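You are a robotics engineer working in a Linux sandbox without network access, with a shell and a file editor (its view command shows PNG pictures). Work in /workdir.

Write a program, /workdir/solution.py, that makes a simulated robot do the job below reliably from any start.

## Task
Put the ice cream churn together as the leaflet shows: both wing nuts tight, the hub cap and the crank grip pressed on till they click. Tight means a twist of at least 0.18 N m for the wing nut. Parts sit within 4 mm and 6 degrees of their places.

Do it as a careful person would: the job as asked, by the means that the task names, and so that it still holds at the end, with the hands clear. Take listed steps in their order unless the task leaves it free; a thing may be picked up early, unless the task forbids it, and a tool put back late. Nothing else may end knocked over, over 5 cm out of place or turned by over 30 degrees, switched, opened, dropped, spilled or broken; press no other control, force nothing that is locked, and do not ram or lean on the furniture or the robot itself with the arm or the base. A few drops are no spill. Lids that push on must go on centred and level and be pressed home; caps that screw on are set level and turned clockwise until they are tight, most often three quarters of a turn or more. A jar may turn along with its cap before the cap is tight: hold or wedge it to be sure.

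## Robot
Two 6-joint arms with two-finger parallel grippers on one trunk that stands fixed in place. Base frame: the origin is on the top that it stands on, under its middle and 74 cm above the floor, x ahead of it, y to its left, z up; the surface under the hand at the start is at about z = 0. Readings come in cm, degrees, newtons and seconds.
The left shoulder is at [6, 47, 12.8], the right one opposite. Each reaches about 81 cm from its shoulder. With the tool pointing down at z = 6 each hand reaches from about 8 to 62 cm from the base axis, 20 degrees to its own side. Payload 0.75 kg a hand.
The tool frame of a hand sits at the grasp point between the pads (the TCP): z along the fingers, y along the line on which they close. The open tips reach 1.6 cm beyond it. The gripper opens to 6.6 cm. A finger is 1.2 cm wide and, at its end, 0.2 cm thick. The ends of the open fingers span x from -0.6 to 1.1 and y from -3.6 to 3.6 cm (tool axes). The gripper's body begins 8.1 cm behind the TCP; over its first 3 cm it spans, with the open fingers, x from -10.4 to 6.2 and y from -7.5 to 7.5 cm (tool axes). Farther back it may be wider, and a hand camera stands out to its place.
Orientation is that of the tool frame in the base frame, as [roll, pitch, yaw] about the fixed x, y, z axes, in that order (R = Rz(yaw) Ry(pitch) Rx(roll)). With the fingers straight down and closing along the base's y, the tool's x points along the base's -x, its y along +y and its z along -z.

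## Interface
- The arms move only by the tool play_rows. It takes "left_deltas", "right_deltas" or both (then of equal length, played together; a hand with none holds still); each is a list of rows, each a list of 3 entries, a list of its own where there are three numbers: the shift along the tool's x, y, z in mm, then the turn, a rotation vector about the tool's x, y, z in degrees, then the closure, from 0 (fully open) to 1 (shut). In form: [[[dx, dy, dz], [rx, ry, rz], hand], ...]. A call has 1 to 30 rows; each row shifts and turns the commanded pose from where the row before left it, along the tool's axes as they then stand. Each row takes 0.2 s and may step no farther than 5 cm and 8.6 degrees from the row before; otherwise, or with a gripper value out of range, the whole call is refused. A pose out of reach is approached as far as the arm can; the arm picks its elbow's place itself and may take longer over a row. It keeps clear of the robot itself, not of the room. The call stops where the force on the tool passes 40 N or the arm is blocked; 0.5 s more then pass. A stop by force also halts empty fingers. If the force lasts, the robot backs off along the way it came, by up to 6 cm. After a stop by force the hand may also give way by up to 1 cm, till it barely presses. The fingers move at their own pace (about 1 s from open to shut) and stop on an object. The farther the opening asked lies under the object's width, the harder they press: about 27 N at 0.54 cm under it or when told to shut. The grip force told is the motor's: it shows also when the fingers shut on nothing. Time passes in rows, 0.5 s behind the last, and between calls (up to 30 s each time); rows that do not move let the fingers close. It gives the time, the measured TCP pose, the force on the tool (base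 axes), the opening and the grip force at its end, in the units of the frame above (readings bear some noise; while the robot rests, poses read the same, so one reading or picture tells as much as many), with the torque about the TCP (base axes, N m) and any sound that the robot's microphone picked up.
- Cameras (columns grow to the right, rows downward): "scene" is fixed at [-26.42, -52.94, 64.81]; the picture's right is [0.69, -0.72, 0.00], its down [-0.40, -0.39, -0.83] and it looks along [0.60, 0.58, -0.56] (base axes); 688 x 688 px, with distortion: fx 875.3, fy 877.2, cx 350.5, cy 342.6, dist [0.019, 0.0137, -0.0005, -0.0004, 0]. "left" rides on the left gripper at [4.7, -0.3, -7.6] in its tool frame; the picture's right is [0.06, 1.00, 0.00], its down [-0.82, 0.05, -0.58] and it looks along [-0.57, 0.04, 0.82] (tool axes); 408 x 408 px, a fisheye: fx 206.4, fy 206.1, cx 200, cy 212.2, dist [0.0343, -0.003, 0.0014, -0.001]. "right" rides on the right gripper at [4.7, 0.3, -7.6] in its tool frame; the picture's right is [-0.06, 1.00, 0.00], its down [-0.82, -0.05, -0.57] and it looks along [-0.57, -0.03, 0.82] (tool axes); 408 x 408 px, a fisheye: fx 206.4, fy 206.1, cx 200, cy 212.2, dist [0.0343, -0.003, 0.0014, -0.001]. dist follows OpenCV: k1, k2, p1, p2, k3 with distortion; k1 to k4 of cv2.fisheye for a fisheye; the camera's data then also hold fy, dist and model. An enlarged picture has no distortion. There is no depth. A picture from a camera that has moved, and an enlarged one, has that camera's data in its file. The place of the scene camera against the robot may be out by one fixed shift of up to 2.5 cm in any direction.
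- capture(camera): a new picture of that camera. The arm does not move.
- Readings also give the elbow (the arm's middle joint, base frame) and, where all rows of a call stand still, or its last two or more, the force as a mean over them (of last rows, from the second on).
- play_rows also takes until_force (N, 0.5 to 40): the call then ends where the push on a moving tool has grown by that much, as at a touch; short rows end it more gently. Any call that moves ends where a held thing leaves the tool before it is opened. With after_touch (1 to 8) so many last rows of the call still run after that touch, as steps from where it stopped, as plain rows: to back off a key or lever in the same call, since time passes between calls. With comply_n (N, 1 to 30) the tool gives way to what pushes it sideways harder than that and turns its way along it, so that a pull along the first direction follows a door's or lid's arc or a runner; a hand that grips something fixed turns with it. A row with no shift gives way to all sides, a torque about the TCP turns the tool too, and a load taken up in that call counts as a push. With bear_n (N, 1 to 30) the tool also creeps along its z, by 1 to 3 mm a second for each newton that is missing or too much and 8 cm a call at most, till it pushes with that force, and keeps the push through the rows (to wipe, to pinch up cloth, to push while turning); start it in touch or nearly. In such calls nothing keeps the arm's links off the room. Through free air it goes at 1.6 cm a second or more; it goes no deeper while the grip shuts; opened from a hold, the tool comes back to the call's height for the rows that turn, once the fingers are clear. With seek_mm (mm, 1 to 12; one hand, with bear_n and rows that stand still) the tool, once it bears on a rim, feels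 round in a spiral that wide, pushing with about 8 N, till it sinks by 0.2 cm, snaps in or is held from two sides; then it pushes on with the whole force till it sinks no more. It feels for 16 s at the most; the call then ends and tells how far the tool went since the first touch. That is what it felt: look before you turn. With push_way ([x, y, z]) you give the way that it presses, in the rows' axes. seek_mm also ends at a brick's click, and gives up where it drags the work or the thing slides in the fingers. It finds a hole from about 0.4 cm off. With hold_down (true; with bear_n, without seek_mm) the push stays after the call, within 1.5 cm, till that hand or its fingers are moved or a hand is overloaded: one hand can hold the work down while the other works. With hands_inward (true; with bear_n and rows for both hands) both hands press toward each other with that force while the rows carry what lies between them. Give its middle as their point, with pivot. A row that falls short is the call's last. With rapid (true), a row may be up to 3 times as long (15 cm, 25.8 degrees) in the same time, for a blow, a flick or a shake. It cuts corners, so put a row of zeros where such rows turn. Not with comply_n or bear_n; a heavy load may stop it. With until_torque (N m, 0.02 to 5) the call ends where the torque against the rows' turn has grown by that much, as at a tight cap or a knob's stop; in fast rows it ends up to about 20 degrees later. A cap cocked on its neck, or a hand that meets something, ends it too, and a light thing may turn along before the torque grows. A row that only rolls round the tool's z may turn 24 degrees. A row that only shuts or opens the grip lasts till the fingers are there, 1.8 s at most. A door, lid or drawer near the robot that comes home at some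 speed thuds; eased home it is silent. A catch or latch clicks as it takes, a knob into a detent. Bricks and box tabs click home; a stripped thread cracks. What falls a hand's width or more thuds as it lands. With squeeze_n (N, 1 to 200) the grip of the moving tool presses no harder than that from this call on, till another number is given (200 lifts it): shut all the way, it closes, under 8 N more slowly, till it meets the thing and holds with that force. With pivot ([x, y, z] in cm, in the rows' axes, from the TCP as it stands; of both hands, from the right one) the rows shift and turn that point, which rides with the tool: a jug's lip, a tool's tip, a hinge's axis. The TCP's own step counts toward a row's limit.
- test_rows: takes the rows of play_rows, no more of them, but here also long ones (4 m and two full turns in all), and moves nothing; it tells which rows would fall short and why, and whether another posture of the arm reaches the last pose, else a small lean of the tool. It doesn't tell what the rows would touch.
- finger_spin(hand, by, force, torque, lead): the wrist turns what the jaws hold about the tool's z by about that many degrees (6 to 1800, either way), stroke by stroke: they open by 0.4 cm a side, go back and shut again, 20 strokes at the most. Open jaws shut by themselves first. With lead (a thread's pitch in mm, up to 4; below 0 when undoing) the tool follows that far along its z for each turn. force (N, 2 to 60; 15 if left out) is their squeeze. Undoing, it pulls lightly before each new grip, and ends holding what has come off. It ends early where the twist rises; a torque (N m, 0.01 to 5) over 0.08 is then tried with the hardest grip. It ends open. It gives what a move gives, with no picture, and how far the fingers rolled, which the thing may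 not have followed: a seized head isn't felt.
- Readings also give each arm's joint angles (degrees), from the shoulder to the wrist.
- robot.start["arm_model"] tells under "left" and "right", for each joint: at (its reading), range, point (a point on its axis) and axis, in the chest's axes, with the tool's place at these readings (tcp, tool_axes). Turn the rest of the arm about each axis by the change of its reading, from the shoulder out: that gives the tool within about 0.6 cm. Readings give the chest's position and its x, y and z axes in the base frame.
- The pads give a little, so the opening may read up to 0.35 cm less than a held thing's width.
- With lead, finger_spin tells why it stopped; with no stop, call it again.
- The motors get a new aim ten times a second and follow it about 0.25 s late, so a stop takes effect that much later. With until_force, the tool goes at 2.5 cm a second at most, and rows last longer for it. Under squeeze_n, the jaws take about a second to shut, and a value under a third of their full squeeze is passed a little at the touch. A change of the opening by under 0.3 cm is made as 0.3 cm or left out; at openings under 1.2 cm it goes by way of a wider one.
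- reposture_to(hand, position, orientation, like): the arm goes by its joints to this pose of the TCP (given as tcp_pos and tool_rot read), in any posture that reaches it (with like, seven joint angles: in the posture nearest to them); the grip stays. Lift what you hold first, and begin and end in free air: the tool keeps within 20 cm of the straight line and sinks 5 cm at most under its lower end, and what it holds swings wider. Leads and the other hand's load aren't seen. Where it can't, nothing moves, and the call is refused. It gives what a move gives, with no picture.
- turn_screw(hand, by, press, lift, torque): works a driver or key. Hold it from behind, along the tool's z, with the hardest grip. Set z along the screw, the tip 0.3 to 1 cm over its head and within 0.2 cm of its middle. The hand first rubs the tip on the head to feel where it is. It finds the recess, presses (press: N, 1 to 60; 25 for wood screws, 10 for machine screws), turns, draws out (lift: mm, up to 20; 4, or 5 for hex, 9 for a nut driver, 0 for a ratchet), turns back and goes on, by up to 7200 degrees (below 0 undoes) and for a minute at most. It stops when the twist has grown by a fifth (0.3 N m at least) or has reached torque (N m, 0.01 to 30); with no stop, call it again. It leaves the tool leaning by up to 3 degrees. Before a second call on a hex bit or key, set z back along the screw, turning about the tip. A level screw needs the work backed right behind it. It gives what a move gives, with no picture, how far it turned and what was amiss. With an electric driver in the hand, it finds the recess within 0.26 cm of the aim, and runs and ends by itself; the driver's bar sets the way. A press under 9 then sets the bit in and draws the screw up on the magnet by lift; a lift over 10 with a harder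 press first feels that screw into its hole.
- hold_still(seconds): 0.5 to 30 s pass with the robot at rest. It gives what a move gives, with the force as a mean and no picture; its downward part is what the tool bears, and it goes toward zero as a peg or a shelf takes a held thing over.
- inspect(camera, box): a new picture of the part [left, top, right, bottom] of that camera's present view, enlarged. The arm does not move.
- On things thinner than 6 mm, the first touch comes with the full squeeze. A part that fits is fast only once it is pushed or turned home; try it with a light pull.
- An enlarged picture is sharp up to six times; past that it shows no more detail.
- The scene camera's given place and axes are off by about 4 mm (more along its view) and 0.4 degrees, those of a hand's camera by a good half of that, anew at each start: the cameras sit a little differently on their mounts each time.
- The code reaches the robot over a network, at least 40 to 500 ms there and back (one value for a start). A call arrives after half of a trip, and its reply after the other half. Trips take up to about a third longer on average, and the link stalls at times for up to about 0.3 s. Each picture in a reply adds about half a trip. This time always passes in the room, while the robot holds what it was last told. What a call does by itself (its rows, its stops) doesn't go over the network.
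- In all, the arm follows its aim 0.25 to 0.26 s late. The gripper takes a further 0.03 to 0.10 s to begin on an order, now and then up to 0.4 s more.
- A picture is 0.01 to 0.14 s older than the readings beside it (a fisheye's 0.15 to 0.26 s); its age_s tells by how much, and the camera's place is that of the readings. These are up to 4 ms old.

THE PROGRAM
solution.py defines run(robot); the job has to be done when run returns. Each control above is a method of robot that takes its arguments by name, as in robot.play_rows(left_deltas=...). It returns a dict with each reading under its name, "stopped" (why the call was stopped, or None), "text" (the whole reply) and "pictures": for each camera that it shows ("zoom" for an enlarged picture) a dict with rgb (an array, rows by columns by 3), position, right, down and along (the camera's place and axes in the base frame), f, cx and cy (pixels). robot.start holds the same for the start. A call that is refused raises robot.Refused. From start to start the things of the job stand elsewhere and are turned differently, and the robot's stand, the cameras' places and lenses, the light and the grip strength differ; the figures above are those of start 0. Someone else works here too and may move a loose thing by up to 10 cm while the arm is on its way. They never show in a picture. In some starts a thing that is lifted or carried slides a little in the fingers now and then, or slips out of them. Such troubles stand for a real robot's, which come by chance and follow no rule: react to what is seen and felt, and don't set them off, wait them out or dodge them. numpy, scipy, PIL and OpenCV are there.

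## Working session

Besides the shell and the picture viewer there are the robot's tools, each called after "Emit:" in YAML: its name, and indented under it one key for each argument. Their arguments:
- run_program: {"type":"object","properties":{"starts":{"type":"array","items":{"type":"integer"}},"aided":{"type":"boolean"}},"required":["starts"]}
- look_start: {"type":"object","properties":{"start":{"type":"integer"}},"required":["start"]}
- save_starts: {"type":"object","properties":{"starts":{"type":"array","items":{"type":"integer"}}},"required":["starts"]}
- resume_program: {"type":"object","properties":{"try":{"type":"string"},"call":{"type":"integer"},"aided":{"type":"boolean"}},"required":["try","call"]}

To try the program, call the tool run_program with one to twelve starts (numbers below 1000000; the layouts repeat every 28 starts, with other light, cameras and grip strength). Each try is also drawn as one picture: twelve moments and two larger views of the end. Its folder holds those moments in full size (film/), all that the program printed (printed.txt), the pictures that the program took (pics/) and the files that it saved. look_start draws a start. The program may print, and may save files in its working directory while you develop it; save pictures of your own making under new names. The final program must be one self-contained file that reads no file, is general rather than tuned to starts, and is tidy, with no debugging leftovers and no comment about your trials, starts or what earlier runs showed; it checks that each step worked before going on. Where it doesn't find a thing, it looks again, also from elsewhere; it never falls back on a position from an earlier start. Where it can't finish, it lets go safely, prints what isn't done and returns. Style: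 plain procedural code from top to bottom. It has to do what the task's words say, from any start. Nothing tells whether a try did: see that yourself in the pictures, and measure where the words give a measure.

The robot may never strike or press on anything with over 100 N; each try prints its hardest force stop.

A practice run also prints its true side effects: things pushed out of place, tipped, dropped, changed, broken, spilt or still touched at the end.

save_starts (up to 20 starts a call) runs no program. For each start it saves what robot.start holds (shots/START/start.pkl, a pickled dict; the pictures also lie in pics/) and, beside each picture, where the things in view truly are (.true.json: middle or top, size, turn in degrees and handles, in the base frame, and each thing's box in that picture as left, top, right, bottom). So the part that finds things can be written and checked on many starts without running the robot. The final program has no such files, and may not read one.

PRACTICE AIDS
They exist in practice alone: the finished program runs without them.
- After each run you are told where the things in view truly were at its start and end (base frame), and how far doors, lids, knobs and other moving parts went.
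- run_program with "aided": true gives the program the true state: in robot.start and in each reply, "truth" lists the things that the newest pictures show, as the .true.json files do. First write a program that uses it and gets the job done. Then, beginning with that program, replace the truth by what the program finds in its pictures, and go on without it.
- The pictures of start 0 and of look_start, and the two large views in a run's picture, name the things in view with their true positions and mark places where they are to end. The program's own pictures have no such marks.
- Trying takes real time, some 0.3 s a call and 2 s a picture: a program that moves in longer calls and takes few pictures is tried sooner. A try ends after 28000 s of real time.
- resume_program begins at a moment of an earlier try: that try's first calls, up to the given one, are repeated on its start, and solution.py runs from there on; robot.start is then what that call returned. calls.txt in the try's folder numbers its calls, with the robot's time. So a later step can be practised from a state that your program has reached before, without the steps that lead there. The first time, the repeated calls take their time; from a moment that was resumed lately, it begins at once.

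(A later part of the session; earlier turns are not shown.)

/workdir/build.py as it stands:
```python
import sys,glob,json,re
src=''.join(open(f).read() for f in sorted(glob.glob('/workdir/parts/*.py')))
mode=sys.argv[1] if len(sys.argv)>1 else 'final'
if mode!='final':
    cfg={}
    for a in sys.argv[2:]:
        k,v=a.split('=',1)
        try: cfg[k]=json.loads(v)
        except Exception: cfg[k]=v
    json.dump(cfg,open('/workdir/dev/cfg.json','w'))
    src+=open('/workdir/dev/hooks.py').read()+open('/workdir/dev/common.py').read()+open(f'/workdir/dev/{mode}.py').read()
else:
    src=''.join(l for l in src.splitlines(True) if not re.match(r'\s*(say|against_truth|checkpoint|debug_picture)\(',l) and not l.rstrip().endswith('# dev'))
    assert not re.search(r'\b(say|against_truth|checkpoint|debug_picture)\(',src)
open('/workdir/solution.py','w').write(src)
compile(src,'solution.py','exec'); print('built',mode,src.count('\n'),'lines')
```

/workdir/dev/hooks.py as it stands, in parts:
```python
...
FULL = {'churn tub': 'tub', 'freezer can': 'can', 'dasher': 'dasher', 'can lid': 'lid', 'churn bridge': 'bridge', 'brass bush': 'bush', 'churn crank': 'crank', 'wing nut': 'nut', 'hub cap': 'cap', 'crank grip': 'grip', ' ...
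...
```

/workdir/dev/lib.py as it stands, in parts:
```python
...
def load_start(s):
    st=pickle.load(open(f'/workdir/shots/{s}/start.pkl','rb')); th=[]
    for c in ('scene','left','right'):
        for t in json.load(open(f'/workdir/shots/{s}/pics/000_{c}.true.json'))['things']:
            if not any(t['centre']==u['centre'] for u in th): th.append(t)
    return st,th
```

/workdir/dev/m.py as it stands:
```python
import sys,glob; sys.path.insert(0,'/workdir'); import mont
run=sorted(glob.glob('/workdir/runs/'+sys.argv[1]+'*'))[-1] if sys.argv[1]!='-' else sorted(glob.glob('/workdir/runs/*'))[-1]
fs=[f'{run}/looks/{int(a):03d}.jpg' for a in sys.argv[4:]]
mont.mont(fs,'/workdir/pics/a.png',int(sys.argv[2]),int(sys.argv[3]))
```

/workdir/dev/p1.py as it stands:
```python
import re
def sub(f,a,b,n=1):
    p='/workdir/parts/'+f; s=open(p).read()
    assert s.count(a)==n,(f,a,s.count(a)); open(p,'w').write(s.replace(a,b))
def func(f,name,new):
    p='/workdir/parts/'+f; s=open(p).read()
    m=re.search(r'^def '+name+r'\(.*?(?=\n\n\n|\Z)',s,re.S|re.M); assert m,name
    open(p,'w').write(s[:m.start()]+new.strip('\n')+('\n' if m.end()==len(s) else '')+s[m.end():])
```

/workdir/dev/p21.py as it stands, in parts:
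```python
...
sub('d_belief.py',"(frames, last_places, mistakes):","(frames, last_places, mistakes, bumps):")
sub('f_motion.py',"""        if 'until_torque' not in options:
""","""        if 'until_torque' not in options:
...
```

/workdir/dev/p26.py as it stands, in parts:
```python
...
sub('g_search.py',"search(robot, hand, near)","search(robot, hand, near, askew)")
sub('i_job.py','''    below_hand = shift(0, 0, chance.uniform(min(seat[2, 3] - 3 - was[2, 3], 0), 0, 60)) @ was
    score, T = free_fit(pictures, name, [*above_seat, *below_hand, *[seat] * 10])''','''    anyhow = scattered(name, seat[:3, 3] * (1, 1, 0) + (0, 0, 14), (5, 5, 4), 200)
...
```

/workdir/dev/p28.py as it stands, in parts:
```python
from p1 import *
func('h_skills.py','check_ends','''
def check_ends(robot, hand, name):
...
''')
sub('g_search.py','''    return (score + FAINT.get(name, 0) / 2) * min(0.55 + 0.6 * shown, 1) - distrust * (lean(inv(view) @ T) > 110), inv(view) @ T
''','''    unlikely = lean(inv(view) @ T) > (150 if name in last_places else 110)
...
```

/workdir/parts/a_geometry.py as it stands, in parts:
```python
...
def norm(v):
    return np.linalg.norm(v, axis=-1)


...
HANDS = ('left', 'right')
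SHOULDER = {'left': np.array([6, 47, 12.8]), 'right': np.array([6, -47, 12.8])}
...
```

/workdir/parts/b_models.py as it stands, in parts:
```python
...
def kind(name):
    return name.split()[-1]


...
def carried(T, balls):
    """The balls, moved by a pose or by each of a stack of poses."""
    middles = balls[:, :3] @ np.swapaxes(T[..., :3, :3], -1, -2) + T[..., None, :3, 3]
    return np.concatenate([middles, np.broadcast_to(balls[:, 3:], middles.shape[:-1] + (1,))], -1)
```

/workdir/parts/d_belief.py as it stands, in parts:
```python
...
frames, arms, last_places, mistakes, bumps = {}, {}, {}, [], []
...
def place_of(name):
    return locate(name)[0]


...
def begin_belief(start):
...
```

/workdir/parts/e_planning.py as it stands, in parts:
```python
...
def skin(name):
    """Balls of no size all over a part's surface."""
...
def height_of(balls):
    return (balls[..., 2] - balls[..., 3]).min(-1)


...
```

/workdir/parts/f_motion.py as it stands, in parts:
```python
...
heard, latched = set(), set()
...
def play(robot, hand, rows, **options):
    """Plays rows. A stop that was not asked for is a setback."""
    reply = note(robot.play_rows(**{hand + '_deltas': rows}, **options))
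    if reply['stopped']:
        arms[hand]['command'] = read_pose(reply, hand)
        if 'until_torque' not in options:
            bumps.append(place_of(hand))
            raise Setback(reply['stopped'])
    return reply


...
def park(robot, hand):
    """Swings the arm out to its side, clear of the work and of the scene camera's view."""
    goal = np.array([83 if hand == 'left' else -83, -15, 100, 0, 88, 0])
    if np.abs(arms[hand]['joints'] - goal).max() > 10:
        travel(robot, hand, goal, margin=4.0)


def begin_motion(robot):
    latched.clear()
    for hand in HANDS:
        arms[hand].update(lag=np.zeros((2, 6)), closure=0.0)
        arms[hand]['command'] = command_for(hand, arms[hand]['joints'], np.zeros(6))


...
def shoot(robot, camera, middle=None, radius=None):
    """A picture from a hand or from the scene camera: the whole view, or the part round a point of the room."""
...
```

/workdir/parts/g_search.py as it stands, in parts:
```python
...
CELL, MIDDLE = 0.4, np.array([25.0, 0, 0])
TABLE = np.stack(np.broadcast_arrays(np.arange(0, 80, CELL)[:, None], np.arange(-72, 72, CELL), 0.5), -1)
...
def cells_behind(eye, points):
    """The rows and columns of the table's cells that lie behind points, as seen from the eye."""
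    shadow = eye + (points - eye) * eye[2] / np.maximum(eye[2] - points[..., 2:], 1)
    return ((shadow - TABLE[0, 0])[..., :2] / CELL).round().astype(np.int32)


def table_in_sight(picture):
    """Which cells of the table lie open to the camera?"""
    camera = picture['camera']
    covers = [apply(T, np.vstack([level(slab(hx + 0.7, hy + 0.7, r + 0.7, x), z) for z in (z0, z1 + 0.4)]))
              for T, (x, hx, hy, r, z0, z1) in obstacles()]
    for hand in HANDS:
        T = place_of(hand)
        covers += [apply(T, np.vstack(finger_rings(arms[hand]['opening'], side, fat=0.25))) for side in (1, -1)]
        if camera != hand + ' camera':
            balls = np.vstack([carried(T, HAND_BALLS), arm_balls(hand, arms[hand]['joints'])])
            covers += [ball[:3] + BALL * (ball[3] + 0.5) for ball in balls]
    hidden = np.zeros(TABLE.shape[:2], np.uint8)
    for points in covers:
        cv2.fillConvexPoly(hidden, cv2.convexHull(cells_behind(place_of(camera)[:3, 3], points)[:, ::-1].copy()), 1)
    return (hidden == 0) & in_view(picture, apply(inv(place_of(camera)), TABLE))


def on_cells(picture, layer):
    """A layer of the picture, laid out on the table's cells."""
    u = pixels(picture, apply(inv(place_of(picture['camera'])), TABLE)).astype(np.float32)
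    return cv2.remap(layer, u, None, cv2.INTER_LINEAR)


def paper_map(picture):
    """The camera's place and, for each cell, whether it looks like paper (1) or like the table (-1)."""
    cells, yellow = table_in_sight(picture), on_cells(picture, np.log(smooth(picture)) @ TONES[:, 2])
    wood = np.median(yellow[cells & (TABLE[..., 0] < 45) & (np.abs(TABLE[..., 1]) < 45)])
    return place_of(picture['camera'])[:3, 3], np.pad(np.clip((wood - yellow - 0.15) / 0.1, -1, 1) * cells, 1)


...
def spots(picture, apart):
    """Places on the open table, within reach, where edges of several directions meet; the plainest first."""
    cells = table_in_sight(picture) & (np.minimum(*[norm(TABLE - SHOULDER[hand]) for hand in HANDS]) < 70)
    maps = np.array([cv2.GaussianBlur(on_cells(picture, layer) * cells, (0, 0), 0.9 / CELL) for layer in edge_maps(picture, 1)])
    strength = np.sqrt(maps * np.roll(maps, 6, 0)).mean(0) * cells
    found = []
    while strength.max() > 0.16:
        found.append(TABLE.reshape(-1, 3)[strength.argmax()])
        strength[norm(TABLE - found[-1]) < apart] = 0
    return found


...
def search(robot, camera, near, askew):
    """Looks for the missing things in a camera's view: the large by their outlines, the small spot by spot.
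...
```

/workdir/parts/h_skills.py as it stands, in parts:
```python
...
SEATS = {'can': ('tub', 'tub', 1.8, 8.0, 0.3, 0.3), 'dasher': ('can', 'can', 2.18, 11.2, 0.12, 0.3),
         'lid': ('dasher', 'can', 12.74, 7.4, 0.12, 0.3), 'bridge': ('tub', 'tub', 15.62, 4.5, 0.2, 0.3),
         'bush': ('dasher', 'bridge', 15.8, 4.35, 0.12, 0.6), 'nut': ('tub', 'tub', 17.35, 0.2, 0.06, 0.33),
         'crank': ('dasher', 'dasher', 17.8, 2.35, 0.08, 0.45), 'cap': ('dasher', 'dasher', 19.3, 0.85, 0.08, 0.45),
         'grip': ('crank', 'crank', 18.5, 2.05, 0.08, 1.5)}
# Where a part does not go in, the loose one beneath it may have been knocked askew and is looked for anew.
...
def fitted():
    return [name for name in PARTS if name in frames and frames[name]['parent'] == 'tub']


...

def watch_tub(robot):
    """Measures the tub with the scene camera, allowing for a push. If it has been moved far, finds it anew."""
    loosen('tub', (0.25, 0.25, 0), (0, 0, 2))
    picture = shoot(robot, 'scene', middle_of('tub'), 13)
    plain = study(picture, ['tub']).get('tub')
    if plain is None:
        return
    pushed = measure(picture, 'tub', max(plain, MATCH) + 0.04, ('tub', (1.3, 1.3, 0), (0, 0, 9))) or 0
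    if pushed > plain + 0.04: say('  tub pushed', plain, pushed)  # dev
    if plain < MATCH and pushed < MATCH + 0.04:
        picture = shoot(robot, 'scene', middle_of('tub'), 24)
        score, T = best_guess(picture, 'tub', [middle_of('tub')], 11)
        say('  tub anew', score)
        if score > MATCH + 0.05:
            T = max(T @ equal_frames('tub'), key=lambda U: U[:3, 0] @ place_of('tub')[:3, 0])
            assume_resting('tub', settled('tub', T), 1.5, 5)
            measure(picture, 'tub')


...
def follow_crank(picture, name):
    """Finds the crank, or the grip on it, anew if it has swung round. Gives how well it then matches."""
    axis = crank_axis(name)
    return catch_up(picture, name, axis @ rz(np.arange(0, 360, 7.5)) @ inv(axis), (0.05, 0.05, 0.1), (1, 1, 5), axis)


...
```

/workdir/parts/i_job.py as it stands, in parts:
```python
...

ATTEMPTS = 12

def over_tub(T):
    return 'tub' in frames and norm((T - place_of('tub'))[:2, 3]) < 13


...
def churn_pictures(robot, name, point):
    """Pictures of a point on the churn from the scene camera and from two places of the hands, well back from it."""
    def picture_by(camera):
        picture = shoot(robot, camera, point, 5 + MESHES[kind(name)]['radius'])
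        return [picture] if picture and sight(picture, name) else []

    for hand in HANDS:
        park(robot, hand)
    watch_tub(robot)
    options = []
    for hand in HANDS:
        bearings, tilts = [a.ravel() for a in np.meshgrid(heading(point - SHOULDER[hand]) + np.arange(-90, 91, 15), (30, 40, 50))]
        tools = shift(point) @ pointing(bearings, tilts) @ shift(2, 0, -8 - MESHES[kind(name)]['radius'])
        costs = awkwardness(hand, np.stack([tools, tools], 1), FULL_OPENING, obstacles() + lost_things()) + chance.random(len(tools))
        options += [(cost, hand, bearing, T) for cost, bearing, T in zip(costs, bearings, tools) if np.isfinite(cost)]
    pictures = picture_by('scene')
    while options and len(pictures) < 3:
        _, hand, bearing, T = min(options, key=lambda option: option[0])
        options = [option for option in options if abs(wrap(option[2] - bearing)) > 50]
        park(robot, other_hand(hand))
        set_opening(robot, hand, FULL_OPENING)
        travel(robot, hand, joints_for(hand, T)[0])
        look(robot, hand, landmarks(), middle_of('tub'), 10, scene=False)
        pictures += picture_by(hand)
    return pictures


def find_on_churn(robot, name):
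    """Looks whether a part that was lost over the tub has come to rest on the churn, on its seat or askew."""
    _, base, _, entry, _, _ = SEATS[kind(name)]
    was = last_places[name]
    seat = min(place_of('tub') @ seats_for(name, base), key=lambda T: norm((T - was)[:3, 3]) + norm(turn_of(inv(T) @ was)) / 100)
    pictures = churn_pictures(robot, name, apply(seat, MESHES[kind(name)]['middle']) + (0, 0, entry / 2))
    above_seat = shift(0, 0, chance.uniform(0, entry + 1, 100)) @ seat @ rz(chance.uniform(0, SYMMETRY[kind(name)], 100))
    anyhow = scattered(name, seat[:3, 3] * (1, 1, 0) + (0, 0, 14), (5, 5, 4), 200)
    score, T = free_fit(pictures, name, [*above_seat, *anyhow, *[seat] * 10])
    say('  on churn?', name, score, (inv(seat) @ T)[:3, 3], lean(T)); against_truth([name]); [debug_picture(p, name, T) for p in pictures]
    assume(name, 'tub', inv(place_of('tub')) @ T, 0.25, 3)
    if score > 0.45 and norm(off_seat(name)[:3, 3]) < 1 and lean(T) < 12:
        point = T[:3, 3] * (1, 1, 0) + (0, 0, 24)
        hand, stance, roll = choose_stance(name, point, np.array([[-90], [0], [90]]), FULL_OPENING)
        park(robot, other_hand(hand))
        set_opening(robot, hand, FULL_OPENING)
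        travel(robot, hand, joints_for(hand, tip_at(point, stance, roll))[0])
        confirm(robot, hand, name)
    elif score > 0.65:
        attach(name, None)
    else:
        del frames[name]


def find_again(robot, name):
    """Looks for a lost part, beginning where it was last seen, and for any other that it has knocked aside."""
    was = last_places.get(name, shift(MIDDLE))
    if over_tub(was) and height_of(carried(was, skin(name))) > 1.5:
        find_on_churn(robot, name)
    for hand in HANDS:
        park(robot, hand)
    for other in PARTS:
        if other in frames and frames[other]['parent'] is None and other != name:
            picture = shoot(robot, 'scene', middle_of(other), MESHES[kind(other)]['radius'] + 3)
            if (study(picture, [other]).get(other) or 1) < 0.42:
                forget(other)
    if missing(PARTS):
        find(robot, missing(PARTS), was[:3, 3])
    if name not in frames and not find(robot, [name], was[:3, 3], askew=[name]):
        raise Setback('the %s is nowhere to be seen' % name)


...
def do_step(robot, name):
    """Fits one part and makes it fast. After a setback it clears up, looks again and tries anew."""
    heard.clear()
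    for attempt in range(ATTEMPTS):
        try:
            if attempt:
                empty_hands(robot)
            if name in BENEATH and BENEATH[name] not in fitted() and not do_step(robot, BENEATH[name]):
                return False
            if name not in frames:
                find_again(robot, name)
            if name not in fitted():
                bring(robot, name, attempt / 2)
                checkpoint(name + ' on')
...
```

View /workdir/pics/a.png

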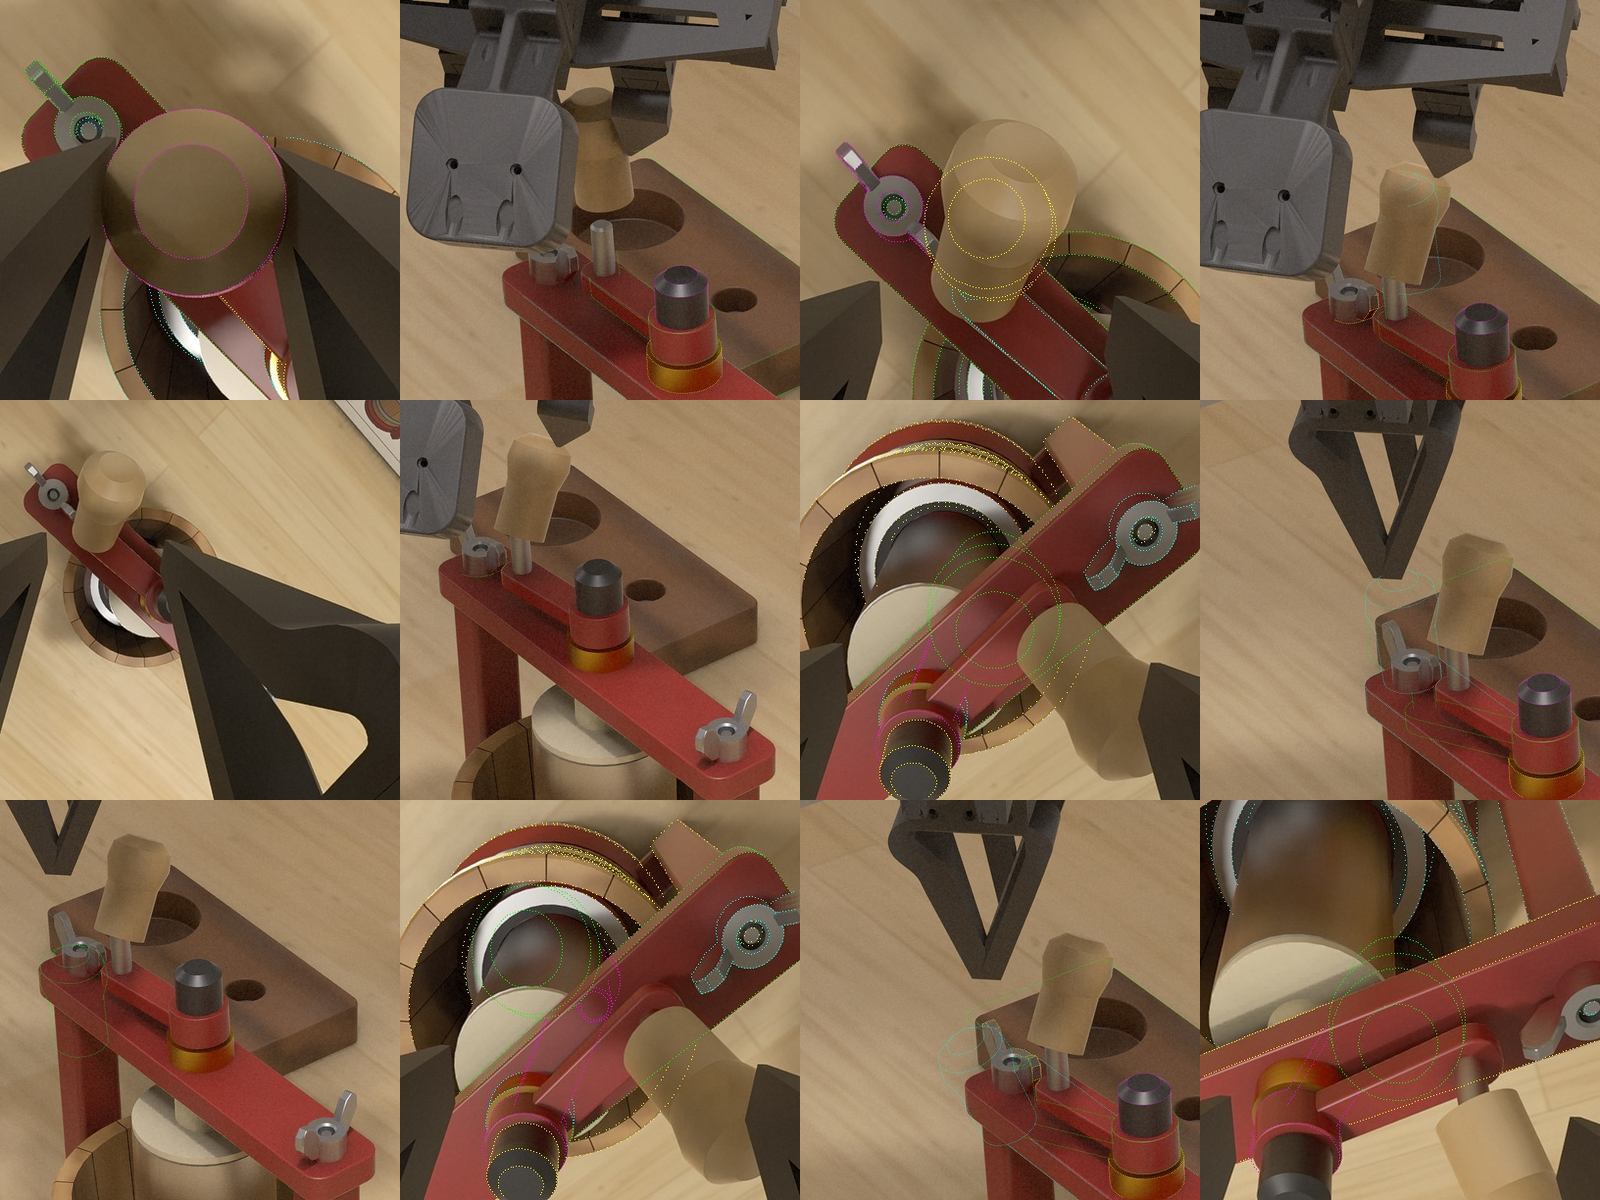

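```bash
cd /workdir; cat > dev/gs.py <<'EOF'
import glob,sys,re
for pat in sys.argv[1:]:
  for d in sorted(glob.glob('/workdir/runs/'+pat+'_*')):
    L=open(d+'/log.txt').read().split('\n')
    i=[k for k,l in enumerate(L) if 'checkpoint grip on' in l]
    if not i: continue
    i=i[0]; j=max(k for k in range(i) if 'lined' in L[k]); p=max(k for k in range(i) if '] plan grip' in L[k])
    print(d.split('/')[-1][9:], L[p].split('plan grip')[1][:16], '|', ' '.join(re.sub(r'\s+',' ',l.split(']',1)[1]) for l in L[j+1:i] if re.search('sink|felt|seated',l))[:260])
EOF
python dev/gs.py 047 048; L=runs/048_start114/log.txt; grep -n "plan grip" $L | head -5 | cut -c1-150
```

```text
100  right tilt 52 N |  sink 1.46 [ 0.09 -0.04 -0.2 ] 0.88  sink 0.86 [ 0.02 -0.09 -0.15] 0.87  sink 0.26 [-0.01 -0.01 -0.11] 1.15  sink -0.05 [-0.05 0. 0.15] 2.55  seated? grip [0.02 0.02 0.17] lean 0.4 turn -0.3
101  right tilt 52 N |  sink 1.80 [-0.05 0.01 0.11] 1.38  sink 1.20 [-0.08 0.04 -0.03] 1.63  sink 0.60 [-0.08 -0. 0.11] 0.93  sink -0.00 [-0.01 0.07 0.16] 2.79  seated? grip [-0.1 0. 0.22] lean 0.5 turn 0.1
102  right tilt 60 N |  sink 1.80 [0.05 0.03 0.14] 1.55  sink 1.20 [0.03 0.07 0.17] 1.35  sink 0.60 [ 0.08 -0. 0.08] 1.64  sink -0.00 [0.14 0.08 0.07] 3.0  sink -0.25 [0.13 0.04 0.21] 2.77  seated? grip [0.09 0. 0.21] lean 0.4 turn -0.8
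103  left tilt 52 No |  sink 1.80 [-0.07 0.02 0. ] 1.69  sink 1.20 [-0.08 0. 0.01] 1.54  sink 0.60 [-0.07 0.01 -0.03] 1.34  sink -0.00 [-0.02 0.04 0.11] 2.76  sink -0.25 [0.03 0.1 0.29] 4.76  seated? grip [0.01 0. 0.19] lean 0.2 turn -1.0
104  right tilt 60 N |  sink 1.80 [-0.02 0.09 0.15] 1.81  sink 1.20 [ 0.14 -0.05 0.27] 1.09  sink 0.60 [0.09 0.02 0.16] 1.45  sink -0.00 [ 0.1 -0.02 0.1 ] 1.58  sink -0.25 [ 0.14 -0.05 0.28] 3.37  seated? grip [ 0.11 -0. 0.19] lean 0.3 turn -1.4
105  right tilt 52 N |  sink 1.80 [ 0.12 -0.07 0.14] 1.95  sink 1.20 [-0.08 0.01 0.08] 1.54  sink 0.60 [-0.11 0.02 0.1 ] 1.76  sink -0.00 [-0.05 -0.02 0.18] 2.36  seated? grip [-0.11 0. 0.2 ] lean 0.3 turn 2.4
106  right tilt 52 N |  sink 1.80 [ 0.09 -0.01 0.03] 1.8  sink 1.20 [ 0.11 0.01 -0.08] 1.08  sink 0.60 [ 0.07 0.02 -0.11] 1.7  sink -0.00 [0.1 0.01 0.16] 2.97  seated? grip [ 0.01 -0. 0.17] lean 0.3 turn -1.1
107  right tilt 52 N |  sink 1.80 [-0.03 0. -0.04] 1.7  sink 1.20 [-0.02 0.03 0.08] 1.22  sink 0.60 [ 0.01 -0.05 0.2 ] 1.49  sink -0.00 [ 0.05 -0.02 0.2 ] 2.29  seated? grip [ 0.02 -0.01 0.2 ] lean 0.1 turn 0.1
108  right tilt 60 N |  sink 1.80 [-0.07 -0.01 -0.07] 0.91  sink 1.20 [-0.08 0.03 -0.15] 1.25  sink 0.60 [-0.07 0.03 -0.29] 1.4  sink -0.00 [-0.22 0.07 0.04] 4.12  sink -0.25 [-0.24 0.06 0.29] 4.77  seated? grip [0.03 0.03 0.03] lean 1.6 turn 0.8
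109  left tilt 52 No |  sink 1.80 [ 0.01 -0.05 0.09] 1.67  sink 1.20 [-0.09 -0.03 -0. ] 1.78  sink 0.60 [-0.08 -0.08 -0.03] 1.87  sink -0.00 [-0.09 -0.01 0.13] 1.6  sink -0.25 [-0.05 -0.12 0.21] 2.91  seated? grip [0.12 0. 0.06] lean 0.6 turn -0.3
110  left tilt 52 No |  sink 1.80 [-0. -0.06 -0.07] 1.51  sink 1.20 [-0.02 -0.03 -0.08] 1.69  sink 0.60 [-0.04 0.02 0.04] 1.71  sink -0.00 [-0.06 -0.03 0.14] 3.48  sink -0.25 [-0.08 -0.02 0.33] 4.52  seated? grip [0. 0. 0.2] lean 0.2 turn -0.9
111  right tilt 60 N |  sink 1.80 [-0.01 0.06 0.17] 1.82  sink 1.20 [-0.02 -0.06 0.23] 1.61  sink 0.60 [-0.02 0. 0.09] 0.62  sink -0.00 [-0.02 0.01 0.3 ] 1.69  seated? grip [0.02 0.02 0.15] lean 0.3 turn 0.7
112  right tilt 52 N |  sink 1.80 [ 0.04 -0.02 0.06] 2.0  sink 1.20 [ 0.01 -0.03 0.01] 1.7  sink 0.60 [-0. -0.08 0.06] 1.75  sink -0.00 [ 0.02 -0.08 0.06] 2.46  sink -0.25 [-0.01 0. 0.21] 4.12  seated? grip [-0.09 -0.05 0.23] lean 1.0 turn 1.3
113  right tilt 60 N |  sink 1.80 [ 0.03 -0.06 0.14] 0.88  sink 1.20 [ 0.07 -0.07 0. ] 0.47  sink 0.60 [ 0.06 -0.03 -0.04] 1.22  sink -0.00 [-0.03 0.07 0.05] 2.87  sink -0.25 [-0.02 0.09 0.22] 4.03  seated? grip [0.18 0. 0.15] lean 0.2 turn -1.1
114  left tilt -30 N |  sink 1.80 [0.09 0.05 0.17] 4.05  sink 1.20 [0.42 0.28 0.52] 13.68  felt round 1.7172185514369223 -> 1.3291067890049821  sink 0.73 [0.27 0.14 0.48] 14.52  seated? grip [-0.26 -0.26 1.27] lean 2.1 turn 1.0
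115  right tilt -38  |  sink 1.80 [-0.1 -0.02 0.04] 1.22  sink 1.20 [-0.08 0.05 0.01] 1.65  sink 0.60 [-0.07 0.01 0.01] 1.94  sink -0.00 [0.11 0.03 0.3 ] 4.45  seated? grip [0.04 0.01 0.22] lean 0.5 turn 0.6
116  right tilt 52 N |  sink 1.80 [-0.06 0.02 0.19] 1.23  sink 1.20 [-0.01 0.05 0.01] 1.36  sink 0.60 [ 0. 0.04 -0.02] 1.29  sink -0.00 [-0.01 0.03 0.11] 1.68  sink -0.25 [-0. 0.09 0.29] 2.84  seated? grip [ 0.08 -0. 0.15] lean 0.0 turn 0.5
117  right tilt -54  |  sink 1.80 [0.08 0.07 0.25] 2.07  sink 1.20 [ 0.02 -0.02 0.17] 1.57  sink 0.60 [ 0.05 -0.04 0.16] 1.4  sink -0.00 [-0. 0.08 0.27] 2.31  seated? grip [-0.02 -0.01 0.17] lean 0.5 turn 0.0
118  left tilt -62 N |  sink 1.80 [ 0.12 -0.14 -0.02] 0.93  sink 1.20 [ 0.04 -0.06 0.32] 1.31  felt round 1.521666550533077 -> 0.28965950041059374  sink -0.05 [ 0.06 -0.14 0.31] 3.19  seated? grip [-0.01 0.01 0.16] lean 0.3 turn -0.9
604:[871] plan grip left tilt -30 None at [-0.05  0.    2.81] 
652:[935] plan grip left tilt 0 None at [0.  0.  2.8] 
659:[941] plan grip left tilt 20 None at [0.03 0.   2.81] 
1916:[1836] plan grip right tilt 45 (array([26.,  0.,  0.]), 0) at [0.07 0.   2.83] 
1921:[1840] plan grip right tilt 45 (array([26.,  0.,  0.]), 0) at [0.07 0.   2.83] 
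```

```bash
cd /workdir; L=runs/048_start114/log.txt; grep -E "^\[(1838|1842|1844)\] play" $L | cut -c300-900; sed -n '1836,1846p' runs/048_start114/calls.txt | cut -c1-260; L=runs/048_start116/log.txt; awk -F'[][]' '/^Setback/ || ($2>=325 && $2<=352)' $L | cut -c1-200; cat dev/hooks.py | head -60; python dev/m.py 048_start114 3 400 1035 1045 1032
```

```text
t at 45 N (the readings are from after the stop); the commanded pose is now the measured one'] {}
at 44 N (the readings are from after the stop); the commanded pose is now the measured one'] {}
at 58 N (the readings are from after the stop); the commanded pose is now the measured one'] {}
1836 2424.9 s inspect
1837 2429.1 s play_rows
1838 2433.1 s play_rows
1839 2434.2 s play_rows
1840 2435.8 s play_rows
1841 2439.6 s play_rows
1842 2442.0 s play_rows
1843 2446.3 s play_rows
1844 2448.2 s play_rows
1845 2451.9 s play_rows
1846 2453.9 s play_rows
[325]   pic 133 scene f2808 tub 0.71
[328]   pic 134 scene f2808 tub 0.71
[331]   pic 135 right camera f206 bridge 0.74 tub 0.71 dasher 0.78 block 0.80 first nut 0.72 crank 0.78 bush 0.78
[331]   pic 136 right camera f584 tub 0.67 bridge 0.75 first nut 0.72
[331]   pic 137 scene f4517 tub 0.62 bridge 0.79 first nut 0.76 bush 0.84
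[334]    lined [ 0.06  0.02 -0.06]
[338]    lined [-0.04  0.07  0.02]
[342]    lined [-0.03  0.02  0.07]
[343] play_rows stopped: stopped in row 4 (right hand): the force on the tool passed its limit at 40 N (the readings are from after the stop); the commanded pose is now the measured one ['stops so far
Setback with the first nut: stopped in row 4 (right hand): the force on the tool passed its limit at 40 N (the readings are from after the stop); the commanded pose is now the measured one.
[344] play_rows stopped: None ['stops so far: 1, the hardest at 40 N'] {}
[344]   opening 3.48
[345] play_rows stopped: None ['stops so far: 1, the hardest at 40 N'] {}
[348]   pic 138 right camera f206 first nut 0.75
[348]   pic 139 right camera f489 first nut 0.76
[348]   pic 140 scene f4520 first nut 0.76
[349] play_rows stopped: None ['stops so far: 1, the hardest at 40 N'] {}
[352]   pic 141 right camera f206 first nut 0.76
[352]   pic 142 right camera f489 first nut 0.71
[352]   pic 143 scene f4517 


# ================================================================ DEV HOOKS
import sys, os, json, pickle, time, traceback, glob
np.set_printoptions(precision=2, suppress=True, linewidth=200)
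DEV = dict(calls=0, truth={}, n=0, t0=time.time(), sheet=[], time=0)
FULL = {'churn tub': 'tub', 'freezer can': 'can', 'dasher': 'dasher', 'can lid': 'lid', 'churn bridge': 'bridge', 'brass bush': 'bush', 'churn crank': 'crank', 'wing nut': 'nut', 'hub cap': 'cap', 'crank grip': 'grip', 'dasher block': 'block', 'ice cream churn leaflet': 'leaflet'}
CENTRE = {'tub': (0, 0, 8.8), 'can': (0, 0, 5.8), 'dasher': (0, 0, 9), 'lid': (0, 0, 1.15), 'bridge': (0, 0, .57), 'bush': (0, 0, 1.05), 'crank': (2.35, 0, 1.4), 'nut': (0, 0, 1.0), 'cap': (0, 0, .85), 'grip': (0, 0, 2.05), 'block': (0, 0, 1.2), 'leaflet': (0, 9.65, 13.3)}
def truth_poses(t):
    k = FULL[t['name']]
    Rs = [rz(t['yaw'])] if t['tilt'] < 20 else [rz(t['yaw'] + a) @ rx(t['tilt']) for a in (0, 90, 180, 270)]
    if k == 'crank': Rs.append(rz(t['yaw'] + 180))
    return [shift(t['centre']) @ R @ shift(-np.array(CENTRE[k])) for R in Rs]
def draw(pic, names, size=None):
    im = np.clip(255 * (pic['rgb'] / 255.) ** 0.7, 0, 255).astype(np.uint8)
    C = inv(place_of(pic['camera']))
    for k, name in enumerate(names):
        if name not in frames: continue
        T = C @ place_of(name)
        P = outline(pic, shape_of(name), T, *blockers_in(pic['camera'], name), most=600)[0]
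        for x, y in np.round(pixels(pic, apply(T, P))).astype(int):
            im[y, x] = [(0, 255, 0), (0, 255, 255), (255, 255, 0), (255, 0, 255)][k % 4]
    return im
def save(name, im): cv2.imwrite(name, im[..., ::-1], [cv2.IMWRITE_JPEG_QUALITY, 93])
def say(*a): print('[%d]' % DEV['calls'], *a)
class Spy:
    def __init__(s, r): s._r = r; s.start = r.start; s.Refused = r.Refused
    def __getattr__(s, n):
        f = getattr(s._r, n)
        def g(**k):
            DEV['calls'] += 1
            r = f(**k)
            DEV['time'] = r.get('time_s', DEV['time'])
            if r.get('truth'): DEV['truth'] = r['truth']
            odd = [l for l in r['text'].split('\n') if not l.startswith(('left_', 'right_', 'time_s', 'chest', 'left joints', 'right joints')) and l.strip()] if n not in ('capture', 'inspect') else []
            if odd or r.get('stopped'): say(n, 'stopped:', r.get('stopped'), odd, {k: v for k, v in r.items() if 'sound' in k})
            DEV['last'] = r
            return r
        return g
_study = study
def study(picture, names):
    if picture is None: return {}
    before = {n: place_of(n) for n in names if n in frames}
    out = _study(picture, names)
    if CFG.get('sheets', True):
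        DEV['n'] += 1; os.makedirs('looks', exist_ok=True)
        save('looks/%03d.jpg' % DEV['n'], draw(picture, [n for n in names if out.get(n) is not None]))
    say('  pic', DEV['n'], picture['camera'], 'f%d' % picture['f'], ' '.join('%s %.2f' % (n, s) for n, s in out.items() if s is not None))
    return out
def debug_picture(pic, name, T):
    im = np.clip(255 * (pic['rgb'] / 255.) ** 0.7, 0, 255).astype(np.uint8)
    if T is not None:
        V = inv(place_of(pic['camera'])) @ T
        for x, y in np.round(pixels(pic, apply(V, outline(pic, shape_of(name), V, most=600)[0]))).astype(int): im[y, x] = (0, 255, 0)
    DEV['n'] += 1; os.makedirs('looks', exist_ok=True); save('looks/%03d.jpg' % DEV['n'], im); say('  pic', DEV['n'])
def against_truth(names, ref=None):
    def err(n):
        c = apply(place_of(n), CENTRE[kind(n)])
        ts = [t for t in DEV['truth'] if FULL.get(t['name']) == kind(n)]
        if not ts: return None
```

View /workdir/pics/a.png

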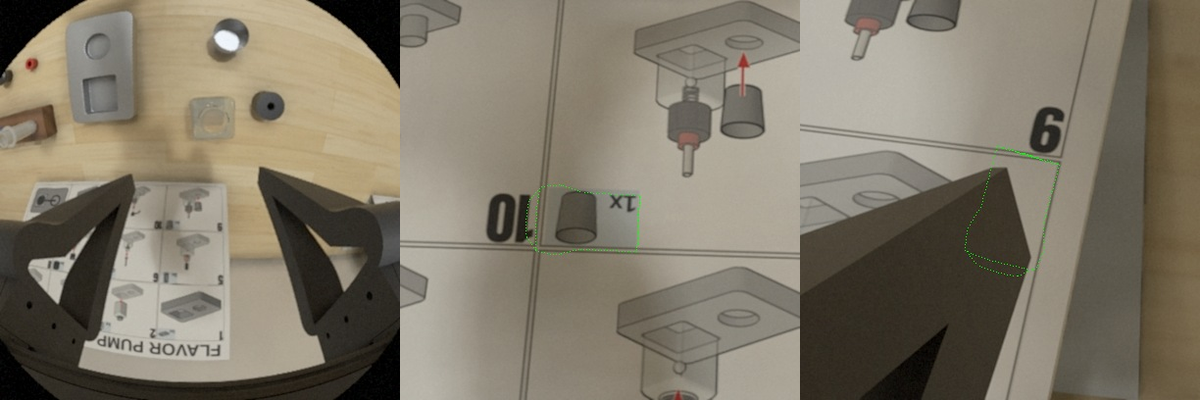

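```bash
cd /workdir; L=runs/048_start110/log.txt; awk -F'[][]' '/^Setback/ || ($2>=226 && $2<=326)' $L | cut -c1-170 | grep -v recognise | head -90; python - <<'EOF'
import glob,re
out=[]
for d in sorted(glob.glob('/workdir/runs/04[78]_*')):
    L=open(d+'/log.txt').read().split('\n')
    out+= [(float(L[k-4].split()[-1]) if 'sink' in L[k-4] else None) for k,l in enumerate(L) if 'nut held' in l and 0]
    for k,l in enumerate(L):
        if 'nut held' in l:
            s=[x for x in L[k-9:k] if ' sink ' in x]
            out.append(round(float(s[-1].split()[-1])) if s else None)
print(out)
EOF
```

```text
[234] play_rows stopped: stopped in row 7 (right hand): the held thing left the tool; the commanded pose is now the measured one ['stopped in row 7 (right hand): the held
Setback with the bridge: stopped in row 7 (right hand): the held thing left the tool; the commanded pose is now the measured one.
[235]   opening 0.0
[239]   pic 97 scene f3754 bush 0.77
[240]   pic 98 scene f3762 first nut 0.65
[241]   pic 99 scene f3791 second nut 0.61
[242]   pic 100 scene f3764 crank 0.77
[243]   pic 101 scene f3754 cap 0.81
[244]   pic 102 scene f3751 grip 0.55
[245]   pic 103 scene f627 tub 0.75 block 0.75 crank 0.74
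[246]   pic 104
[246] plan bridge right tilt 20 None at [-0.03  0.    0.94] 
[251]   pic 105 right camera f206 bridge 0.82
[251]   pic 106 right camera f736 bridge 0.82
[251]   pic 107 scene f3762 bridge 0.81
[255]   pic 108 right camera f206 bridge 0.81
[255]   pic 109 right camera f630 bridge 0.82
[261]   held 3.34
[264]   pic 110 right camera f206 bridge 0.81
[264]   pic 111 right camera f499 bridge 0.81
[264]   pic 112 scene f3791 bridge 0.82
[265]   pic 113 scene f2877 tub 0.70
[267]   pic 114 scene f2877 tub 0.69
[270]   pic 115 right camera f206 bridge 0.81 tub 0.71 dasher 0.54 block 0.76 can 0.67 lid 0.63
[270]   pic 116 right camera f527 bridge 0.82 lid 0.72
[270]   pic 117 scene f3764 tub 0.68 bridge 0.84 can 0.81 lid 0.69
[274]   pic 118 scene f2877 tub 0.37
[275]   tub anew 0
[278]   pic 119 right camera f206 bridge 0.81 block 0.74 tub 0.80
[278]   pic 120 right camera f527 bridge 0.81
[278]   pic 121 scene f3754 tub 0.29 bridge 0.81
[280]   pic 122 scene f2877 tub 0.37
[281]   tub anew 0
[284]   pic 123 right camera f206 bridge 0.80 block 0.74 tub 0.80
[284]   pic 124 right camera f527 bridge 0.81
[284]   pic 125 scene f3754 bridge 0.81 tub 0.30
[287]    lined [0.04 0.18 0.28]
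[288]    sink 4.25 [0.05 0.16 0.59] -1.32
[289]    felt round 4.84315504993468 -> 4.271383011102877
[290]    sink 3.67 [0.09 0.18 0.33] -0.19
[291]    felt round 4.000551923782334 -> 3.4226375538665668
[292]    sink 2.82 [0.03 0.2  0.26] -0.16
[293]    sink 2.22 [0.05 0.23 0.27] -0.45
[294]    sink 1.62 [-0.02  0.28  0.46] 3.56
[295]    felt round 2.08669906103855 -> 2.0892020523282206
[295]   stopped at 2.0892020523282206
[297]   pic 126 scene f2877 tub 0.33
[298]   tub anew 0
[301]   pic 127 right camera f206 bridge 0.82 block 0.76 tub 0.80 dasher 0.68
[301]   pic 128 right camera f527 bridge 0.81 tub 0.54 dasher 0.77
[301]   pic 129 scene f3751 tub 0.16 bridge 0.76
[304]    lined [0.03 0.12 0.22]
[308]    lined [0.04 0.13 0.19]
[312]    lined [-0.    0.2   0.27]
[313]    sink 1.84 [0.05 0.15 0.39] -0.51
[314]    felt round 2.2272818316372516 -> 1.9421939350855077
[315]    sink 1.34 [-0.06  0.16  0.63] 2.07
[316]    felt round 1.971325788775868 -> 1.5323649428533415
[317]    sink 0.93 [-0.01  0.1   0.24] -0.04
[318]    sink 0.33 [0.   0.09 0.07] -0.03
[319]    sink -0.05 [-0.04  0.1   0.2 ] 0.76
[319]   stopped at 0.14572503306587664
[323]   pic 130 scene f2877 tub 0.39
[324]   tub anew 0
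[3, 13, 12, 7, 1, 8, 2, 14, 6, 9, 4, 3, 13, 4, 12, 4, 11, 15, 8, 9, 7, 4, 1, 9, 3, 2, 7, 1, 7, 12, 8, 10, 3, 6, 4, 1, 7, 2]
```

```bash
cd /workdir; cat > dev/p29.py <<'EOF'
from p1 import *
sub('h_skills.py',"'grip': ('crank', 'crank', 18.5, 2.05, 0.08, 1.5)}","'grip': ('crank', 'crank', 18.5, 2.05, 0.08, 0.7)}")
sub('i_job.py','''    for hand in HANDS:
        park(robot, hand)
    watch_tub(robot)
    options = []
''','''    options = []
''')
sub('i_job.py','''    _, base, _, entry, _, _ = SEATS[kind(name)]
    was = last_places[name]
''','''    watch_tub(robot)
    if 'crank' in fitted():
        follow_crank(shoot(robot, 'scene', place_of('crank')[:3, 3] + (0, 0, 1.5), 8), 'crank')
    _, base, _, entry, _, _ = SEATS[kind(name)]
    was = last_places[name]
''')
sub('i_job.py','''    if over_tub(was) and height_of(carried(was, skin(name))) > 1.5:
        find_on_churn(robot, name)
    for hand in HANDS:
        park(robot, hand)
''','''    park_both(robot)
    if over_tub(was) and height_of(carried(was, skin(name))) > 1.5:
        find_on_churn(robot, name)
        park_both(robot)
''')
sub('i_job.py','''            for hand in HANDS:
                park(robot, hand)
            return
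''','''            return park_both(robot)
''')
sub('g_search.py','''    for hand in HANDS:
        park(robot, hand)
''','''    park_both(robot)
''',2)
sub('f_motion.py','''def begin_motion(robot):''','''def park_both(robot):
    for hand in HANDS:
        park(robot, hand)


def begin_motion(robot):''')
sub('g_search.py','''    """Places on the open table, within reach, where edges of several directions meet; the plainest first."""
    cells = table_in_sight(picture) & (np.minimum(*[norm(TABLE - SHOULDER[hand]) for hand in HANDS]) < 70)
''','''    """Places on the open table, within reach and off any sheet of paper, where edges of several directions meet; the plainest first."""
    sheets = cv2.GaussianBlur(paper_map(picture)[1][1:-1, 1:-1], (0, 0), 5 / CELL) > 0.6
    cells = table_in_sight(picture) & (cv2.distanceTransform(1 - sheets.astype(np.uint8), cv2.DIST_L2, 3) * CELL > 5)
    cells &= np.minimum(*[norm(TABLE - SHOULDER[hand]) for hand in HANDS]) < 70
''')
sub('f_motion.py','''            bumps.append(place_of(hand))
''','''            if 'left the tool' not in reply['stopped']:
                bumps.append(place_of(hand))
''')
sub('i_job.py','''    """Fits one part and makes it fast. After a setback it clears up, looks again and tries anew."""
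    heard.clear()
    for attempt in range(ATTEMPTS):
        try:
''','''    """Fits one part and makes it fast. After a setback it clears up, looks again and tries anew, unless it keeps bumping into things."""
    heard.clear()
    earlier = len(bumps)
    for attempt in range(ATTEMPTS):
        if len(bumps) - earlier >= MOST_BUMPS:
            break
        try:
''')
sub('i_job.py','ATTEMPTS = 12','ATTEMPTS, MOST_BUMPS = 12, 4')
EOF
cd dev && python p29.py && cd ..; cat dev/common.py; cat dev/lib.py | head -40; ls runs/048_start114/pics | head; ls runs/048_start114/pics | wc -l; ls shots | head -50 | tr '\n' ' '
```

```text
def aided_find(robot):
    for h in HANDS:
        study(dict(robot.start['pictures'][h], camera=h + ' camera'), [h + ' fingers'])
    for h in HANDS:
        C = shift(SHOULDER[h] * (1, 1, 0)) @ rz(83 if h == 'left' else -83)
    th = list(robot.start['truth'])
    for t in json.load(open('/workdir/dev/layouts.json'))[str(int(os.getcwd().split('start')[-1].split('_')[0]) % 28)]:
        if not any(t['name'] == u['name'] and norm(np.array(t['centre']) - u['centre']) < 3 for u in th): th.append(t)
    nuts = ['first nut', 'second nut']; cand = {}
    for t in th:
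        if t['name'] in FULL:
            k = FULL[t['name']]; n = nuts.pop(0) if k == 'nut' else k
            cand[n] = truth_poses(t); rest(n, cand[n][0], 0.3, 1)
    pics = [dict(robot.start['pictures']['scene'], camera='scene')] + [dict(robot.start['pictures'][h], camera=h + ' camera') for h in HANDS]
    for p in pics: study(p, ['tub', 'block'])
    for h in HANDS: park(robot, h)
    study(shoot(robot, 'scene'), ['tub', 'block', 'bridge'])
    for n, Ts in cand.items():
        if len(Ts) > 1:
            pic = shoot(robot, 'scene', middle_of(n), 5); sc = []
            for T in Ts:
                frames[n]['pose'] = T; sc.append((measure(pic, n, 2) or 0) if pic else 0)
                if pic:
                    V = inv(place_of('scene')) @ T; P, D = outline(pic, shape_of(n), V); A = spread(V, 0.15, 2)
                    sc[-1] = fine_fit(pic, shape_of(n), V, A, (), *rough_fit(pic, V, A, P, D))[2] or 0
            say(n, 'hyp', np.array(sc)); rest(n, Ts[int(np.argmax(sc))], 0.15, 2)
rest=assume_resting
real_run=run
def run(robot):
    sys.stdout = open('log.txt', 'w', buffering=1)
    robot = Spy(robot)
    try:
        if CFG.get('resume'):
            restore(CFG['resume'])
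        main(robot)
    except Exception:
        traceback.print_exc(file=sys.stdout)
    checkpoint('end'); sys.stdout=sys.__stdout__; print(''.join(l for l in open('log.txt') if not l.startswith('['))[-1500:])
import glob
exec(''.join(open(f).read() for f in sorted(glob.glob('/workdir/parts/*.py')))+open('/workdir/dev/hooks.py').read())
sys.path.insert(0,'/workdir'); import mont
def load_start(s):
    st=pickle.load(open(f'/workdir/shots/{s}/start.pkl','rb')); th=[]
    for c in ('scene','left','right'):
        for t in json.load(open(f'/workdir/shots/{s}/pics/000_{c}.true.json'))['things']:
            if not any(t['centre']==u['centre'] for u in th): th.append(t)
    return st,th
000_left.json
000_left.png
000_right.json
000_right.png
000_scene.json
000_scene.png
001_zoom.json
001_zoom.png
005_scene.json
005_scene.png
2046
0 1 10 11 12 13 14 15 16 17 18 19 2 20 21 22 23 24 25 26 27 3 4 5 6 7 8 9 
```

```bash
cd /workdir; cat > dev/t8.py <<'EOF'
exec(open('/workdir/dev/lib.py').read())
ims=[]
for s in range(28):
    st,th=load_start(s); begin_belief(st)
    bad=[]
    for c in ('scene','left','right'):
        pic=dict(st['pictures'][c],camera=c if c=='scene' else c+' camera')
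        sheets = cv2.GaussianBlur(paper_map(pic)[1][1:-1, 1:-1], (0, 0), 5 / CELL) > 0.6
        free = cv2.distanceTransform(1 - sheets.astype(np.uint8), cv2.DIST_L2, 3) * CELL > 5
        for t in th:
            if t['name'] in FULL and 'leaflet' not in t['name']:
                i=cells_behind(np.array([*t['centre'][:2],50.]),np.array([*t['centre'][:2],0.5]))
                if i[0]<200 and i[1]<360 and not free[tuple(i)]: bad.append((c,t['name'],t['centre']))
        if s in (2,5,9) :
            im=on_cells(pic,pic['rgb']).copy(); im[~table_in_sight(pic)]=0; im[~free]=im[~free]//2+np.array([100,0,0],np.uint8); ims.append(im[::-1,::-1])
    print(s,bad)
cv2.imwrite('/workdir/pics/a.png',np.vstack([np.hstack(ims[i:i+3]) for i in (0,3,6)])[...,::-1])
EOF
python dev/t8.py | grep -v '\[\]'
```

```text
(no output)
```

View /workdir/pics/a.png

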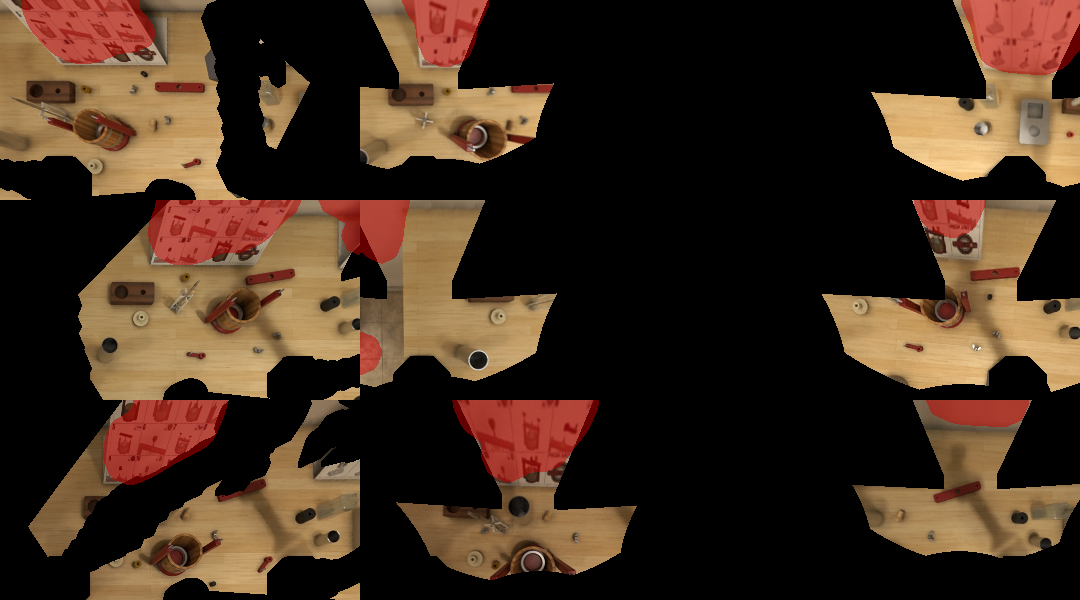

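```bash
cd /workdir; grep "checkpoint" runs/048_start114/log.txt | tail -4; sed -n 60,90p dev/hooks.py; python build.py xr resume=/workdir/runs/048_start114/ck_cap_done.pkl part=grip
```

```text
[847] == checkpoint cap on sim 1128 s, real 1668 s
[871] == checkpoint cap done sim 1154 s, real 1722 s
[920] == checkpoint grip on sim 1220 s, real 1850 s
[1853] == checkpoint end sim 2477 s, real 3644 s
        if not ts: return None
        t = min(ts, key=lambda t: norm(c - t['centre']))
        return c - t['centre'], t
    e0 = err(ref) if ref else None
    for n in names:
        e = err(n) if n in frames else None
        if e: say('   truth', n, e[1]['centre'], 'yaw', e[1]['yaw'], 'tilt', e[1]['tilt'], '| belief-truth', e[0] - (e0[0] if e0 else 0), 'yaw %.0f tilt %.1f' % (heading(place_of(n)[:3, 0]), lean(place_of(n))))
def checkpoint(label):
    pickle.dump(dict(root=root, frames=frames, arms=arms, calls=DEV['calls'], n=DEV['n']), open('ck_%s.pkl' % label.replace(' ', '_'), 'wb'))
    say('== checkpoint', label, 'sim %.0f s, real %.0f s' % (DEV['time'], time.time() - DEV['t0']))
def restore(path):
    d = pickle.load(open(path, 'rb')); root[:] = d['root']; frames.clear(); frames.update(d['frames']); arms.update(d['arms']); DEV['calls'] = d['calls']; latched.update(CFG.get('latched', []))
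CFG = json.load(open('/workdir/dev/cfg.json'))
built xr 2422 lines
```

```bash
cd /workdir; python build.py xr resume=/workdir/runs/048_start114/ck_cap_done.pkl part=grip 'latched=["cap"]'; ls -d runs/048_start114
```

```text
built xr 2422 lines
runs/048_start114
```

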